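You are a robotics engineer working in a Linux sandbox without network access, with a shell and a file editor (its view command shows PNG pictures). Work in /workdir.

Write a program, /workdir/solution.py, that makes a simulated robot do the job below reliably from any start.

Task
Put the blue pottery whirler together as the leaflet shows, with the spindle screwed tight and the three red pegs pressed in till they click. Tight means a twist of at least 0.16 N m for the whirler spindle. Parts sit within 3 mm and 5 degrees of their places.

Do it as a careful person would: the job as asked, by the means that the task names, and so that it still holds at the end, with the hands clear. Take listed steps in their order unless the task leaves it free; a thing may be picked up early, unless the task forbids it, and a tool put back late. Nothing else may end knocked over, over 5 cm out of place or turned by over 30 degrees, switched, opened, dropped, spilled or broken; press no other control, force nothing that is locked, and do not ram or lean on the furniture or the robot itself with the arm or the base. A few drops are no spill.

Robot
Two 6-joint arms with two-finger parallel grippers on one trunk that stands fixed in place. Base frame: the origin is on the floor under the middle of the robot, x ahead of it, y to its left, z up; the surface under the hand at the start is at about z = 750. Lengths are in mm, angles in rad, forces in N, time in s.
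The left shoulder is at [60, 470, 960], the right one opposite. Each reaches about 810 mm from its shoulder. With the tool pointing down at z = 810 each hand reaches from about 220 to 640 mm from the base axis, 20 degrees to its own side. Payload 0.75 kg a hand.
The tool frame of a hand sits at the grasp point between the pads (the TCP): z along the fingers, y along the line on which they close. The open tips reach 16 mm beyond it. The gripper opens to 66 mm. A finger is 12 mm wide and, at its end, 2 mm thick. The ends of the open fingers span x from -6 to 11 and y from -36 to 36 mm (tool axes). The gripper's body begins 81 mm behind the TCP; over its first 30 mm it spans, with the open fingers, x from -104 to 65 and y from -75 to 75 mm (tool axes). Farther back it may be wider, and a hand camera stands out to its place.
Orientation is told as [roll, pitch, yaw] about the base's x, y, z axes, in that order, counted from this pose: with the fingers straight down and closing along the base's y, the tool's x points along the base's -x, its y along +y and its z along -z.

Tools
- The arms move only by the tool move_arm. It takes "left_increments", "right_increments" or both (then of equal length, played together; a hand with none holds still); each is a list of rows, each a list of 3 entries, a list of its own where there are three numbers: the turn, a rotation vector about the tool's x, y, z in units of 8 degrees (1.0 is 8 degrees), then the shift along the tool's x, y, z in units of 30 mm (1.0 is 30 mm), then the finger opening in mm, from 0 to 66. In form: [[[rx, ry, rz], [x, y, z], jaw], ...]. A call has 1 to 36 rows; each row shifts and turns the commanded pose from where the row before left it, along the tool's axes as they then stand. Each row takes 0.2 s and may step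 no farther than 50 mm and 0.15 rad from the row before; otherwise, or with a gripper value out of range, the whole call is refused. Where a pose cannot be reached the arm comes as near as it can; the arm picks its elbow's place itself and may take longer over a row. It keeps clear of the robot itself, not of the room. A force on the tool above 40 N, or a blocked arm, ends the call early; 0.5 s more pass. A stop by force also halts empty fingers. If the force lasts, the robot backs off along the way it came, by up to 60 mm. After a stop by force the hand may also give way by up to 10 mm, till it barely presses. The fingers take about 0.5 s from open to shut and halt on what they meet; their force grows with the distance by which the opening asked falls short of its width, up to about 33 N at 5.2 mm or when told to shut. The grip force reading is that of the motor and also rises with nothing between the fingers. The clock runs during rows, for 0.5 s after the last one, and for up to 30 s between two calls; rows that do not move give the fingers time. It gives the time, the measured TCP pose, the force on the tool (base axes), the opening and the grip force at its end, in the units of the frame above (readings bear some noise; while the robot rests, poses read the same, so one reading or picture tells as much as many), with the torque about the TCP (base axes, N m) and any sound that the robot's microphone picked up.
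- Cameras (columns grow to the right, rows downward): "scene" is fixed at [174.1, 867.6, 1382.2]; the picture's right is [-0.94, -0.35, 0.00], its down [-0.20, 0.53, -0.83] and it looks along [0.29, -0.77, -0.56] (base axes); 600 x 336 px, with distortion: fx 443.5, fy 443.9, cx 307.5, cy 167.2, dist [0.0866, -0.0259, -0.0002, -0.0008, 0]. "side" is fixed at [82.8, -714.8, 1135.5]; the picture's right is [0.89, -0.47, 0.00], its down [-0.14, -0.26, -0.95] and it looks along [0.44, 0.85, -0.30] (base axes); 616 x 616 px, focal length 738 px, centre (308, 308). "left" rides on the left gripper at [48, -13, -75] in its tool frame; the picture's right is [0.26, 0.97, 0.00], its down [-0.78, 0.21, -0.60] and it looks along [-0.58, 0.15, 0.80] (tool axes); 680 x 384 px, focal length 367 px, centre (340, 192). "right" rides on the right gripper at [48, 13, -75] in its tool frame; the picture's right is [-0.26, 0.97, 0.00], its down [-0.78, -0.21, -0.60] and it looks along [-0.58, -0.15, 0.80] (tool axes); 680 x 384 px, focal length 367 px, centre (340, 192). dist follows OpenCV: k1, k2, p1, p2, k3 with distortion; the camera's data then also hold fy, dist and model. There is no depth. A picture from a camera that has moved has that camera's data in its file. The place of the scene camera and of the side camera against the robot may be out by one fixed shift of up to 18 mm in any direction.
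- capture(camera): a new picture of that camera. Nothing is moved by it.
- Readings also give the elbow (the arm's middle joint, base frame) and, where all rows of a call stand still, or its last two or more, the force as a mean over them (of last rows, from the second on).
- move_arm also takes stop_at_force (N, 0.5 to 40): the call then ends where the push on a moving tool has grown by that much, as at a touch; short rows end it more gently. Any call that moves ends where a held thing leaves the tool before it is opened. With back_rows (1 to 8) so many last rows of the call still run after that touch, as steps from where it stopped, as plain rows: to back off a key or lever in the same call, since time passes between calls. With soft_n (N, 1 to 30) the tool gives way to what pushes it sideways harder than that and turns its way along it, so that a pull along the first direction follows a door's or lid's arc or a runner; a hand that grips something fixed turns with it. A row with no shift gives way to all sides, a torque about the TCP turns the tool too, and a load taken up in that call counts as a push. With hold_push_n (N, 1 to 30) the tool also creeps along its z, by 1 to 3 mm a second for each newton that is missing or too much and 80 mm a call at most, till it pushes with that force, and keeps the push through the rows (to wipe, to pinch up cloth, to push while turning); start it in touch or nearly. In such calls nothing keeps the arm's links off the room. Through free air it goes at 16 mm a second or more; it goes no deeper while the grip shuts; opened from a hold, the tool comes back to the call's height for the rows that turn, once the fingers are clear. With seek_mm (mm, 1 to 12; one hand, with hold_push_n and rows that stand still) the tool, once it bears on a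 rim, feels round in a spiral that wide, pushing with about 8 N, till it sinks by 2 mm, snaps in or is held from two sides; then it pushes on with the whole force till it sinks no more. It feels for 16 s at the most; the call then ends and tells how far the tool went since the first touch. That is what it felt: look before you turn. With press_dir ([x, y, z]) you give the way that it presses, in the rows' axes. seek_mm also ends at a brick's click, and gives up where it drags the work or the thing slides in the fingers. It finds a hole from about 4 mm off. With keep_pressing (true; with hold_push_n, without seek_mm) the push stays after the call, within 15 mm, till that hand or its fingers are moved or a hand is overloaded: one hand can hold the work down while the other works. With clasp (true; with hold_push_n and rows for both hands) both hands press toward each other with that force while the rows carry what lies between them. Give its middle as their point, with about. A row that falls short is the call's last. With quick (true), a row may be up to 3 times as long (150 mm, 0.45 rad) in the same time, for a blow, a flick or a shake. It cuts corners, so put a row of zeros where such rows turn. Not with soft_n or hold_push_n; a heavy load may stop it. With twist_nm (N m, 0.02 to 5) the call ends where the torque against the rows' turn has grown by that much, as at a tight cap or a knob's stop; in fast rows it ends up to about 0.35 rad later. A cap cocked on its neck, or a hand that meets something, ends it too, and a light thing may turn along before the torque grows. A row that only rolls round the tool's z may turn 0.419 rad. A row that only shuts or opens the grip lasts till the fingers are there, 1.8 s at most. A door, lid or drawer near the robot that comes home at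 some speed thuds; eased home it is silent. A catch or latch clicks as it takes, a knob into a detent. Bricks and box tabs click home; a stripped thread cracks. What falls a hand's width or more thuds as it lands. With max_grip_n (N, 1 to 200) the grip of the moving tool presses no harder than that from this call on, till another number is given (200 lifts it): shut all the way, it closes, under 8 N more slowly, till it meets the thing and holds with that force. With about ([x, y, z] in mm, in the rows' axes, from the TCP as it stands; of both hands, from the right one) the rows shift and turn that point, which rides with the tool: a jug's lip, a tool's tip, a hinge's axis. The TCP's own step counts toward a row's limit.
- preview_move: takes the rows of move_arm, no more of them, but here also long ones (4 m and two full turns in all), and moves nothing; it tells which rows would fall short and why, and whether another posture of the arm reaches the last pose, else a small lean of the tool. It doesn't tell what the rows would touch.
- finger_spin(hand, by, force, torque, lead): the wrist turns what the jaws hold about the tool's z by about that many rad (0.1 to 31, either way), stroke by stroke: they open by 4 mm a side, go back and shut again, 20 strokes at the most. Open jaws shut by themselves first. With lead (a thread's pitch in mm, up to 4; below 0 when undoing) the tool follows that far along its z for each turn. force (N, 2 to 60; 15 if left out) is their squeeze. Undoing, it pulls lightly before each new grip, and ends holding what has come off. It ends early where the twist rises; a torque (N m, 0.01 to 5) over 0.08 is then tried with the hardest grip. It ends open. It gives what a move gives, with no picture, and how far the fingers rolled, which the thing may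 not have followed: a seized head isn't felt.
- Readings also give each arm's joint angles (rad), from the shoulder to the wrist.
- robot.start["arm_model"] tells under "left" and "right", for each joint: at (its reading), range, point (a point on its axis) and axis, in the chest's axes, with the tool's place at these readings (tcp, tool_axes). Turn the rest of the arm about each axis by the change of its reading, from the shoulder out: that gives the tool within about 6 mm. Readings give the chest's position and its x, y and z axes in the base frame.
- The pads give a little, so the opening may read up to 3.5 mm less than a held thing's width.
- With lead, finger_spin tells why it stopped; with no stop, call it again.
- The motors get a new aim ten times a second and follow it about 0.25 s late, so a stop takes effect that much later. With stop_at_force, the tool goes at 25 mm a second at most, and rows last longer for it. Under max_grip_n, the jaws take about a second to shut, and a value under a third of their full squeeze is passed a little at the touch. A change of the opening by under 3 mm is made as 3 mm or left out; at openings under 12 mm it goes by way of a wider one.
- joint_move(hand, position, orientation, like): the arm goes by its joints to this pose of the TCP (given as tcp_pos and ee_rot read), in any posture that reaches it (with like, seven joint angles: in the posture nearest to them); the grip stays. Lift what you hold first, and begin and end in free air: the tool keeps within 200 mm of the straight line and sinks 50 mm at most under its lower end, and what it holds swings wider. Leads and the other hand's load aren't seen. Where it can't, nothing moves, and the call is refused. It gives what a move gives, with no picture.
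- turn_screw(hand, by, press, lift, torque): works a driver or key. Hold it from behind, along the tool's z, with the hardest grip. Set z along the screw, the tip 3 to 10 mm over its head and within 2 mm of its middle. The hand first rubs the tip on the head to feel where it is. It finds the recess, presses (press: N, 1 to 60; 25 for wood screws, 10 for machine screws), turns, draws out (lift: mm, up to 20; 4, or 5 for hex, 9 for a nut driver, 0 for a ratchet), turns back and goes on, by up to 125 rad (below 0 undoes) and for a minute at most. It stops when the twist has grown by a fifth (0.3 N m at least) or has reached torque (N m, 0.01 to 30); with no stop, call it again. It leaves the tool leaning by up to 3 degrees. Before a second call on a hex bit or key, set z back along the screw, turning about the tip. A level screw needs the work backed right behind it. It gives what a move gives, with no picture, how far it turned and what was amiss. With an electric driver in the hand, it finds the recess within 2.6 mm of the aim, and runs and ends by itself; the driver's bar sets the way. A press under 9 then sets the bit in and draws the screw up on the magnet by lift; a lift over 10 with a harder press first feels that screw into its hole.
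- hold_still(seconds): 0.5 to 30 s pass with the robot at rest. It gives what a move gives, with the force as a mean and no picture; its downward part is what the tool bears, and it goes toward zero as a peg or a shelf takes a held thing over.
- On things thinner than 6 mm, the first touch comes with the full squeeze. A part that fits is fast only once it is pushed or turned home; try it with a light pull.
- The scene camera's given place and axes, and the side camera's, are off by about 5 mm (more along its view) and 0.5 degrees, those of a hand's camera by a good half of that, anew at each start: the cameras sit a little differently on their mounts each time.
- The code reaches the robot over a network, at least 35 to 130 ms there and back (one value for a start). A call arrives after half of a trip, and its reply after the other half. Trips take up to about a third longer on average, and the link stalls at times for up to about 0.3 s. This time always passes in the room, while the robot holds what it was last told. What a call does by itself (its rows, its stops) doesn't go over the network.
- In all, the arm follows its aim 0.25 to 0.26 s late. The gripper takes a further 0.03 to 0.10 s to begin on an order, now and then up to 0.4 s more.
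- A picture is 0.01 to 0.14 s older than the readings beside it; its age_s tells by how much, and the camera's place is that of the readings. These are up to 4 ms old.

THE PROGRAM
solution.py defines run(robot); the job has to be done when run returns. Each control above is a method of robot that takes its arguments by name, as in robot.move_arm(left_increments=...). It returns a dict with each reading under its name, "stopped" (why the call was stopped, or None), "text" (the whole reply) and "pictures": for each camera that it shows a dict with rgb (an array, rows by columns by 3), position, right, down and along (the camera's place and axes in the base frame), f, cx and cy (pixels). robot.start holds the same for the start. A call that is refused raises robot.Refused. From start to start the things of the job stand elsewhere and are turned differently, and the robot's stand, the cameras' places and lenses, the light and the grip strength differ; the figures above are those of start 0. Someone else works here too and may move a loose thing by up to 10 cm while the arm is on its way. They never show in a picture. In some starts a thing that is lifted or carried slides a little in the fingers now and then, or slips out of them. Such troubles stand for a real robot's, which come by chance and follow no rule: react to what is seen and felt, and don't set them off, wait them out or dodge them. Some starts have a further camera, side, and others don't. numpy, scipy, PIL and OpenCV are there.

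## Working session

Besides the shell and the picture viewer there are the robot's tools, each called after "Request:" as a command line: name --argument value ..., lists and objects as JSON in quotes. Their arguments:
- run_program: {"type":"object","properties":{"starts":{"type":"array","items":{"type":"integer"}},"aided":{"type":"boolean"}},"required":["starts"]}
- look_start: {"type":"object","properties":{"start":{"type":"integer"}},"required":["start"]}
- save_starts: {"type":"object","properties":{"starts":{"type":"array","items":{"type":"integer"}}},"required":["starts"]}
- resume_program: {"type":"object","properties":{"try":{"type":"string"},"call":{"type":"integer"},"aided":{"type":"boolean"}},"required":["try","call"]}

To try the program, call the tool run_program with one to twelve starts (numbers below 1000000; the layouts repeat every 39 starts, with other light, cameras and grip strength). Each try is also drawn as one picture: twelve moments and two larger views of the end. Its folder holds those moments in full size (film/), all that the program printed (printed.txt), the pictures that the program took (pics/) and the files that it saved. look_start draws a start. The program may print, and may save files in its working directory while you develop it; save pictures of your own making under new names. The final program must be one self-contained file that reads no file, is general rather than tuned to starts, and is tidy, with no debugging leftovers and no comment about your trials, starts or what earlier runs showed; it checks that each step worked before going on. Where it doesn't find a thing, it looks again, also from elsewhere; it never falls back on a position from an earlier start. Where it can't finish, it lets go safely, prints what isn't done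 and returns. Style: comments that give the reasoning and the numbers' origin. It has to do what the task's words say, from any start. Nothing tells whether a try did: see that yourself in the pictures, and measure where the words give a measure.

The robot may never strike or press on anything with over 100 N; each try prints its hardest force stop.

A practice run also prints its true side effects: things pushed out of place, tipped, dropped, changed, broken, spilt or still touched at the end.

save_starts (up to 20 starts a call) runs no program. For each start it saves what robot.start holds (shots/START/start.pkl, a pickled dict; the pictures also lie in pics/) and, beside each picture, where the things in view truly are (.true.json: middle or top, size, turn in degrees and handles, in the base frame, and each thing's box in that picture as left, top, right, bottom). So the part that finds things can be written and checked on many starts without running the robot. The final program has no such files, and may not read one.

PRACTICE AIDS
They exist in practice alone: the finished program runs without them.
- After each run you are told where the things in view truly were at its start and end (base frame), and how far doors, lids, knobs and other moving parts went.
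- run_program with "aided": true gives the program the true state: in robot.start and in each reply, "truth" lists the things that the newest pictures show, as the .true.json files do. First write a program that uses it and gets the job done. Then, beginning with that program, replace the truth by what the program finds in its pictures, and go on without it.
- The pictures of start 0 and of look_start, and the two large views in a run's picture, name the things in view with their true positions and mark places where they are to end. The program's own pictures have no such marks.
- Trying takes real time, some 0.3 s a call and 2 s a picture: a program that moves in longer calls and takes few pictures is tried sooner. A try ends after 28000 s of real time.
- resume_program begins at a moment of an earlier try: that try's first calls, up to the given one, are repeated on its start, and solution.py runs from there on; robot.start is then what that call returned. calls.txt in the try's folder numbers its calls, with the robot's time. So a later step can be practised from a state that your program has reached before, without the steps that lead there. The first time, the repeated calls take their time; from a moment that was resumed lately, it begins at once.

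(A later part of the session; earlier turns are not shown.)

Request:
run_program --starts '[615,616,617,618]'

```text
start 615: the program ran to its end; ended at 994 s after 449 calls; force stops 0; side effects: none; picture: runs/076_start615/film.png
truly, at the start (base frame, mm): bearing washer middle [310.0, -129.0, 779.0], turned 92.0 degrees; ball ring middle [385.0, -126.0, 780.0], turned 92.0 degrees; bearing washer middle [460.0, -123.0, 779.0], turned 92.0 degrees; spoked whirler head middle [371.0, 257.0, 770.0], turned -82.0 degrees; whirler spindle middle [443.0, -216.0, 763.0], turned -108.0 degrees; centring peg middle [231.0, -207.0, 758.0], turned 11.0 degrees; centring peg middle [611.0, -187.0, 758.0], turned -6.0 degrees; centring peg middle [255.0, 127.0, 758.0], turned 77.0 degrees; cast whirler foot middle [410.0, 65.0, 771.0], turned -90.0 degrees; whirler parts board middle [399.0, -95.0, 765.0], turned -88.0 degrees; leaflet middle [701.0, 117.0, 883.0], turned -91.0 degrees
truly, at the end (base frame, mm): bearing washer middle [408.0, 65.0, 811.0], turned -126.0 degrees; ball ring middle [409.0, 64.0, 819.0], turned -121.0 degrees; bearing washer middle [408.0, 64.0, 826.0], turned -151.0 degrees; spoked whirler head middle [408.0, 64.0, 850.0], turned -51.0 degrees; whirler spindle middle [408.0, 64.0, 821.0], turned 146.0 degrees; centring peg middle [356.0, 84.0, 880.0], turned 10.0 degrees; centring peg middle [451.0, 99.0, 880.0], turned -150.0 degrees; centring peg middle [417.0, 9.0, 880.0], turned 14.0 degrees
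Done: spindle screwed tight
Done: first washer
Done: ball ring
Done: second washer
Done: head
Done: first peg
Done: second peg
Done: third peg

start 616: the program ran to its end; ended at 932 s after 436 calls; force stops 0; side effects: none; picture: runs/076_start616/film.png
truly, at the start (base frame, mm): bearing washer middle [403.0, -147.0, 779.0], turned 88.0 degrees; ball ring middle [478.0, -150.0, 780.0], turned 88.0 degrees; bearing washer middle [553.0, -153.0, 779.0], turned 88.0 degrees; spoked whirler head middle [440.0, 311.0, 770.0], turned -172.0 degrees; whirler spindle middle [599.0, 8.0, 763.0], turned 39.0 degrees; centring peg middle [300.0, 157.0, 758.0], turned -146.0 degrees; centring peg middle [315.0, 82.0, 758.0], turned 71.0 degrees; centring peg middle [336.0, -17.0, 758.0], turned -12.0 degrees; cast whirler foot middle [460.0, 115.0, 771.0], turned -90.0 degrees; whirler parts board middle [495.0, -121.0, 765.0], turned -92.0 degrees; leaflet middle [769.0, 109.0, 883.0], turned -91.0 degrees
truly, at the end (base frame, mm): bearing washer middle [458.0, 116.0, 826.0], turned -160.0 degrees; ball ring middle [458.0, 116.0, 819.0], turned 17.0 degrees; bearing washer middle [457.0, 116.0, 811.0], turned 42.0 degrees; spoked whirler head middle [457.0, 116.0, 850.0], turned -161.0 degrees; whirler spindle middle [457.0, 116.0, 821.0], turned 91.0 degrees; centring peg middle [494.0, 157.0, 880.0], turned -37.0 degrees; centring peg middle [475.0, 63.0, 880.0], turned -147.0 degrees; centring peg middle [402.0, 126.0, 880.0], turned -136.0 degrees
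Done: spindle screwed tight
Done: first washer
Done: ball ring
Done: second washer
Done: head
Done: first peg
Done: second peg
Done: third peg

start 617: the program ran to its end; ended at 1055 s after 484 calls; force stops 0; side effects: none; picture: runs/076_start617/film.png
truly, at the start (base frame, mm): bearing washer middle [356.0, -221.0, 779.0], turned 89.0 degrees; ball ring middle [431.0, -223.0, 780.0], turned 89.0 degrees; bearing washer middle [506.0, -225.0, 779.0], turned 89.0 degrees; spoked whirler head middle [547.0, 211.0, 770.0], turned -36.0 degrees; whirler spindle middle [371.0, -48.0, 763.0], turned -52.0 degrees; centring peg middle [530.0, -294.0, 758.0], turned 101.0 degrees; centring peg middle [436.0, -297.0, 758.0], turned 152.0 degrees; centring peg middle [377.0, 64.0, 758.0], turned -167.0 degrees; cast whirler foot middle [510.0, 15.0, 771.0], turned -90.0 degrees; whirler parts board middle [446.0, -194.0, 765.0], turned -91.0 degrees; leaflet middle [783.0, -67.0, 883.0], turned -93.0 degrees
truly, at the end (base frame, mm): bearing washer middle [428.0, 80.0, 826.0], turned -116.0 degrees; ball ring middle [427.0, 80.0, 819.0], turned -110.0 degrees; bearing washer middle [429.0, 80.0, 811.0], turned -137.0 degrees; spoked whirler head middle [428.0, 80.0, 850.0], turned -46.0 degrees; whirler spindle middle [428.0, 79.0, 821.0], turned 39.0 degrees; centring peg middle [374.0, 95.0, 880.0], turned 59.0 degrees; centring peg middle [468.0, 119.0, 880.0], turned -130.0 degrees; centring peg middle [442.0, 26.0, 880.0], turned -175.0 degrees
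Done: spindle screwed tight
Done: first washer
Done: ball ring
Done: second washer
Done: head
Done: first peg
Done: second peg
Done: third peg

start 618: the program ran to its end; ended at 856 s after 402 calls; force stops 0; side effects: none; picture: runs/076_start618/film.png
truly, at the start (base frame, mm): bearing washer middle [360.0, -115.0, 779.0], turned 90.0 degrees; ball ring middle [435.0, -115.0, 780.0], turned 90.0 degrees; bearing washer middle [510.0, -115.0, 779.0], turned 90.0 degrees; spoked whirler head middle [446.0, 295.0, 770.0], turned 90.0 degrees; whirler spindle middle [430.0, -201.0, 763.0], turned 69.0 degrees; centring peg middle [586.0, 62.0, 758.0], turned -68.0 degrees; centring peg middle [401.0, 9.0, 758.0], turned -20.0 degrees; centring peg middle [328.0, 163.0, 758.0], turned 12.0 degrees; cast whirler foot middle [460.0, 115.0, 771.0], turned -90.0 degrees; whirler parts board middle [450.0, -85.0, 765.0], turned -90.0 degrees; leaflet middle [763.0, 180.0, 883.0], turned -95.0 degrees
truly, at the end (base frame, mm): bearing washer middle [459.0, 116.0, 811.0], turned 122.0 degrees; ball ring middle [459.0, 116.0, 819.0], turned -159.0 degrees; bearing washer middle [459.0, 116.0, 826.0], turned 38.0 degrees; spoked whirler head middle [458.0, 117.0, 850.0], turned 80.0 degrees; whirler spindle middle [458.0, 117.0, 821.0], turned 123.0 degrees; centring peg middle [494.0, 160.0, 880.0], turned -143.0 degrees; centring peg middle [403.0, 126.0, 880.0], turned -116.0 degrees; centring peg middle [478.0, 65.0, 880.0], turned -138.0 degrees
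Done: spindle screwed tight
Done: first washer
Done: ball ring
Done: second washer
Done: head
Done: first peg
Done: second peg
Done: third peg
```

Request:
run_program --starts '[619,620,621,622]'

```text
start 619: the program ran to its end; ended at 807 s after 399 calls; force stops 0; side effects: none; picture: runs/077_start619/film.png
truly, at the start (base frame, mm): bearing washer middle [355.0, -91.0, 779.0], turned 96.0 degrees; ball ring middle [429.0, -83.0, 780.0], turned 96.0 degrees; bearing washer middle [504.0, -76.0, 779.0], turned 96.0 degrees; spoked whirler head middle [504.0, 358.0, 770.0], turned 62.0 degrees; whirler spindle middle [579.0, 151.0, 763.0], turned -23.0 degrees; centring peg middle [347.0, 145.0, 758.0], turned -18.0 degrees; centring peg middle [347.0, 88.0, 758.0], turned -29.0 degrees; centring peg middle [346.0, 302.0, 758.0], turned 1.0 degrees; whirler parts board middle [441.0, -52.0, 765.0], turned -84.0 degrees; cast whirler foot middle [460.0, 165.0, 771.0], turned -90.0 degrees
truly, at the end (base frame, mm): bearing washer middle [459.0, 165.0, 826.0], turned 121.0 degrees; ball ring middle [460.0, 165.0, 819.0], turned 131.0 degrees; bearing washer middle [460.0, 165.0, 811.0], turned -163.0 degrees; spoked whirler head middle [459.0, 165.0, 850.0], turned 78.0 degrees; whirler spindle middle [459.0, 165.0, 821.0], turned 67.0 degrees; centring peg middle [476.0, 112.0, 880.0], turned -117.0 degrees; centring peg middle [404.0, 176.0, 880.0], turned -107.0 degrees; centring peg middle [496.0, 206.0, 880.0], turned 112.0 degrees
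Done: spindle screwed tight
Done: first washer
Done: ball ring
Done: second washer
Done: head
Done: first peg
Done: second peg
Done: third peg

start 620: the program ran to its end; ended at 1408 s after 650 calls; force stops 0; side effects: none; picture: runs/077_start620/film.png
truly, at the start (base frame, mm): bearing washer middle [391.0, -147.0, 779.0], turned 95.0 degrees; ball ring middle [465.0, -141.0, 780.0], turned 95.0 degrees; bearing washer middle [540.0, -135.0, 779.0], turned 95.0 degrees; spoked whirler head middle [430.0, 314.0, 770.0], turned 95.0 degrees; whirler spindle middle [616.0, -121.0, 771.0], turned -15.0 degrees; centring peg middle [615.0, 82.0, 758.0], turned -165.0 degrees; centring peg middle [341.0, 138.0, 758.0], turned 116.0 degrees; centring peg middle [587.0, 29.0, 758.0], turned 100.0 degrees; cast whirler foot middle [460.0, 115.0, 771.0], turned -90.0 degrees; whirler parts board middle [478.0, -110.0, 765.0], turned -85.0 degrees
truly, at the end (base frame, mm): bearing washer middle [442.0, 86.0, 826.0], turned -14.0 degrees; ball ring middle [443.0, 86.0, 819.0], turned 16.0 degrees; bearing washer middle [443.0, 87.0, 811.0], turned -173.0 degrees; spoked whirler head middle [443.0, 86.0, 850.0], turned 162.0 degrees; whirler spindle middle [442.0, 86.0, 821.0], turned 130.0 degrees; centring peg middle [497.0, 98.0, 880.0], turned -74.0 degrees; centring peg middle [406.0, 128.0, 880.0], turned -164.0 degrees; centring peg middle [425.0, 34.0, 880.0], turned -140.0 degrees
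Trouble: the spindle does not go into its place
Trouble: the spindle is not where it was
Trouble: the spindle does not go into its place
Trouble: the spindle is not where it was
Done: spindle screwed tight
Trouble: stopped in row 5 (right hand): the held thing left the tool; the commanded pose is now the measured one
Done: first washer
Done: ball ring
Done: second washer
Done: head
Done: first peg
Done: second peg
Done: third peg

start 621: the program ran to its end; ended at 1128 s after 534 calls; force stops 0; side effects: none; picture: runs/077_start621/film.png
truly, at the start (base frame, mm): bearing washer middle [334.0, -14.0, 779.0], turned 87.0 degrees; ball ring middle [408.0, -17.0, 780.0], turned 87.0 degrees; bearing washer middle [483.0, -21.0, 779.0], turned 87.0 degrees; spoked whirler head middle [475.0, 443.0, 770.0], turned 58.0 degrees; whirler spindle middle [439.0, 86.0, 763.0], turned 76.0 degrees; centring peg middle [626.0, -22.0, 758.0], turned 62.0 degrees; centring peg middle [602.0, 85.0, 758.0], turned 28.0 degrees; centring peg middle [336.0, -95.0, 758.0], turned -18.0 degrees; cast whirler foot middle [460.0, 215.0, 771.0], turned -90.0 degrees; whirler parts board middle [425.0, 12.0, 765.0], turned -93.0 degrees; leaflet middle [778.0, 200.0, 883.0], turned -91.0 degrees
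truly, at the end (base frame, mm): bearing washer middle [459.0, 215.0, 811.0], turned -1.0 degrees; ball ring middle [459.0, 215.0, 819.0], turned -43.0 degrees; bearing washer middle [459.0, 215.0, 826.0], turned -22.0 degrees; spoked whirler head middle [459.0, 215.0, 850.0], turned -43.0 degrees; whirler spindle middle [460.0, 215.0, 821.0], turned 29.0 degrees; centring peg middle [405.0, 227.0, 880.0], turned 32.0 degrees; centring peg middle [497.0, 256.0, 880.0], turned 21.0 degrees; centring peg middle [476.0, 161.0, 880.0], turned -106.0 degrees; cast whirler foot middle [460.0, 215.0, 771.0], turned -92.0 degrees
Trouble: stopped in row 5 (left hand): the held thing left the tool; the commanded pose is now the measured one
Done: spindle screwed tight
Trouble: the washer is not where it was
Trouble: stopped in row 5 (left hand): the held thing left the tool; the commanded pose is now the measured one
Trouble: stopped in row 8 (left hand): the held thing left the tool; the commanded pose is now the measured one
Done: first washer
Done: ball ring
Done: second washer
Done: head
Done: first peg
Done: second peg
Done: third peg

start 622: the program ran to its end; ended at 1000 s after 457 calls; force stops 0; side effects: none; picture: runs/077_start622/film.png
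truly, at the start (base frame, mm): bearing washer middle [316.0, -145.0, 779.0], turned 88.0 degrees; ball ring middle [391.0, -147.0, 780.0], turned 88.0 degrees; bearing washer middle [466.0, -149.0, 779.0], turned 88.0 degrees; spoked whirler head middle [380.0, 317.0, 770.0], turned -135.0 degrees; whirler spindle middle [598.0, 152.0, 763.0], turned 6.0 degrees; centring peg middle [593.0, -14.0, 758.0], turned -41.0 degrees; centring peg middle [404.0, -12.0, 758.0], turned -37.0 degrees; centring peg middle [559.0, 296.0, 758.0], turned 35.0 degrees; whirler parts board middle [407.0, -118.0, 765.0], turned -92.0 degrees; cast whirler foot middle [460.0, 115.0, 771.0], turned -90.0 degrees
truly, at the end (base frame, mm): bearing washer middle [459.0, 116.0, 826.0], turned 113.0 degrees; ball ring middle [459.0, 116.0, 819.0], turned -148.0 degrees; bearing washer middle [459.0, 117.0, 811.0], turned -162.0 degrees; spoked whirler head middle [459.0, 116.0, 850.0], turned -53.0 degrees; whirler spindle middle [459.0, 116.0, 821.0], turned -97.0 degrees; centring peg middle [407.0, 137.0, 880.0], turned -30.0 degrees; centring peg middle [466.0, 61.0, 880.0], turned -164.0 degrees; centring peg middle [503.0, 150.0, 880.0], turned 79.0 degrees
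Done: spindle screwed tight
Done: first washer
Done: ball ring
Done: second washer
Trouble: stopped in row 1 (left hand): the held thing left the tool; the commanded pose is now the measured one
Done: head
Done: first peg
Trouble: the fingers are held up on their way to the peg
Done: second peg
Trouble: no way to put the peg down
Done: third peg
```

```bash
cd /workdir; md5sum solution.py runs/077_start622/solution.py runs/075_start610/solution.py; grep -c TRACE solution.py; python3 - <<'EOF'
import glob,cv2,numpy as np
ims=[]
for r in ('077_start620','077_start621','077_start622','075_start610'):
    fs=sorted((f for f in glob.glob(f'/workdir/runs/{r}/pics/*.png') if f.endswith(('left.png','right.png'))),key=lambda f:int(f.split('/')[-1].split('_')[0]))
    ims.append(cv2.putText(cv2.imread(fs[-1]),r,(5,375),0,.8,(0,255,255),2))
cv2.imwrite('/tmp/a.png',np.vstack([np.hstack(ims[:2]),np.hstack(ims[2:])]))
EOF
```

```text
07736ba70dd5a5c095cca368491d262a  solution.py
07736ba70dd5a5c095cca368491d262a  runs/077_start622/solution.py
07736ba70dd5a5c095cca368491d262a  runs/075_start610/solution.py
0
```

View /tmp/a.png

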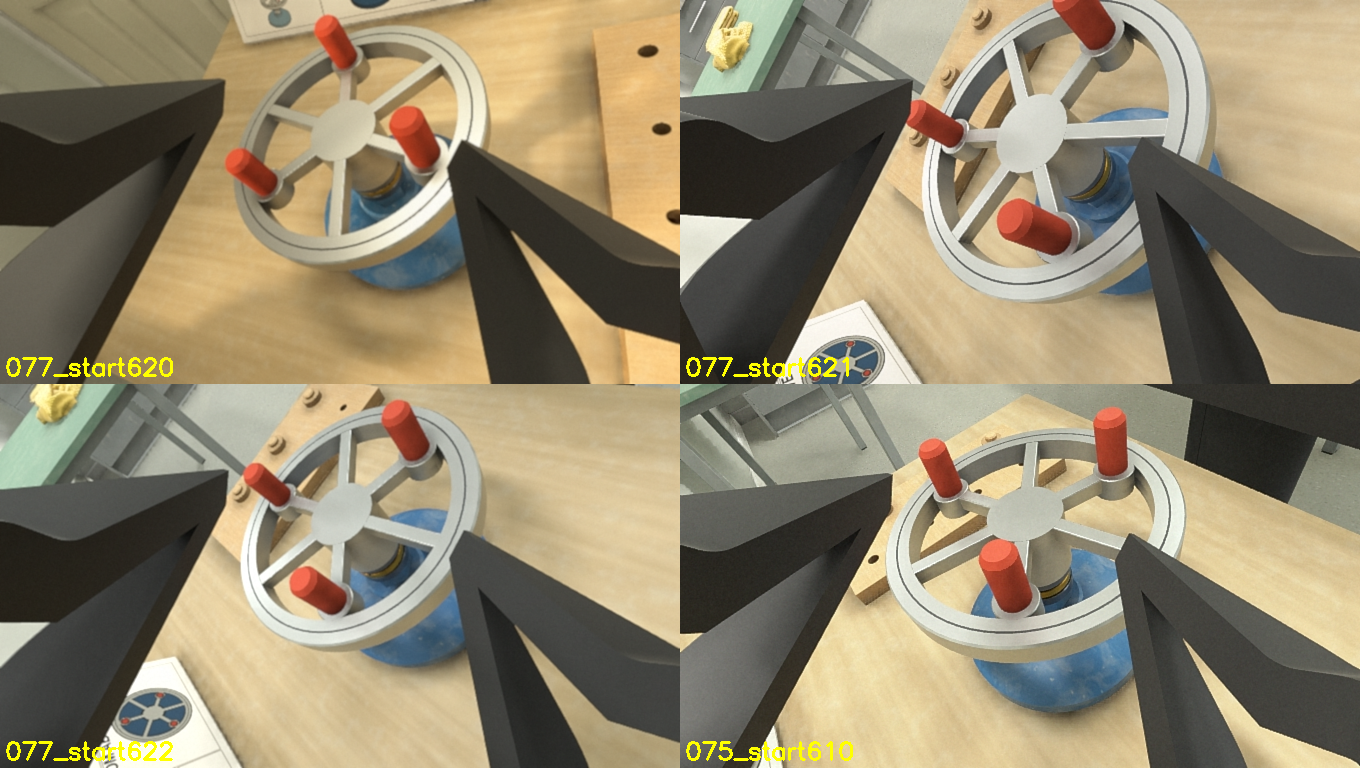

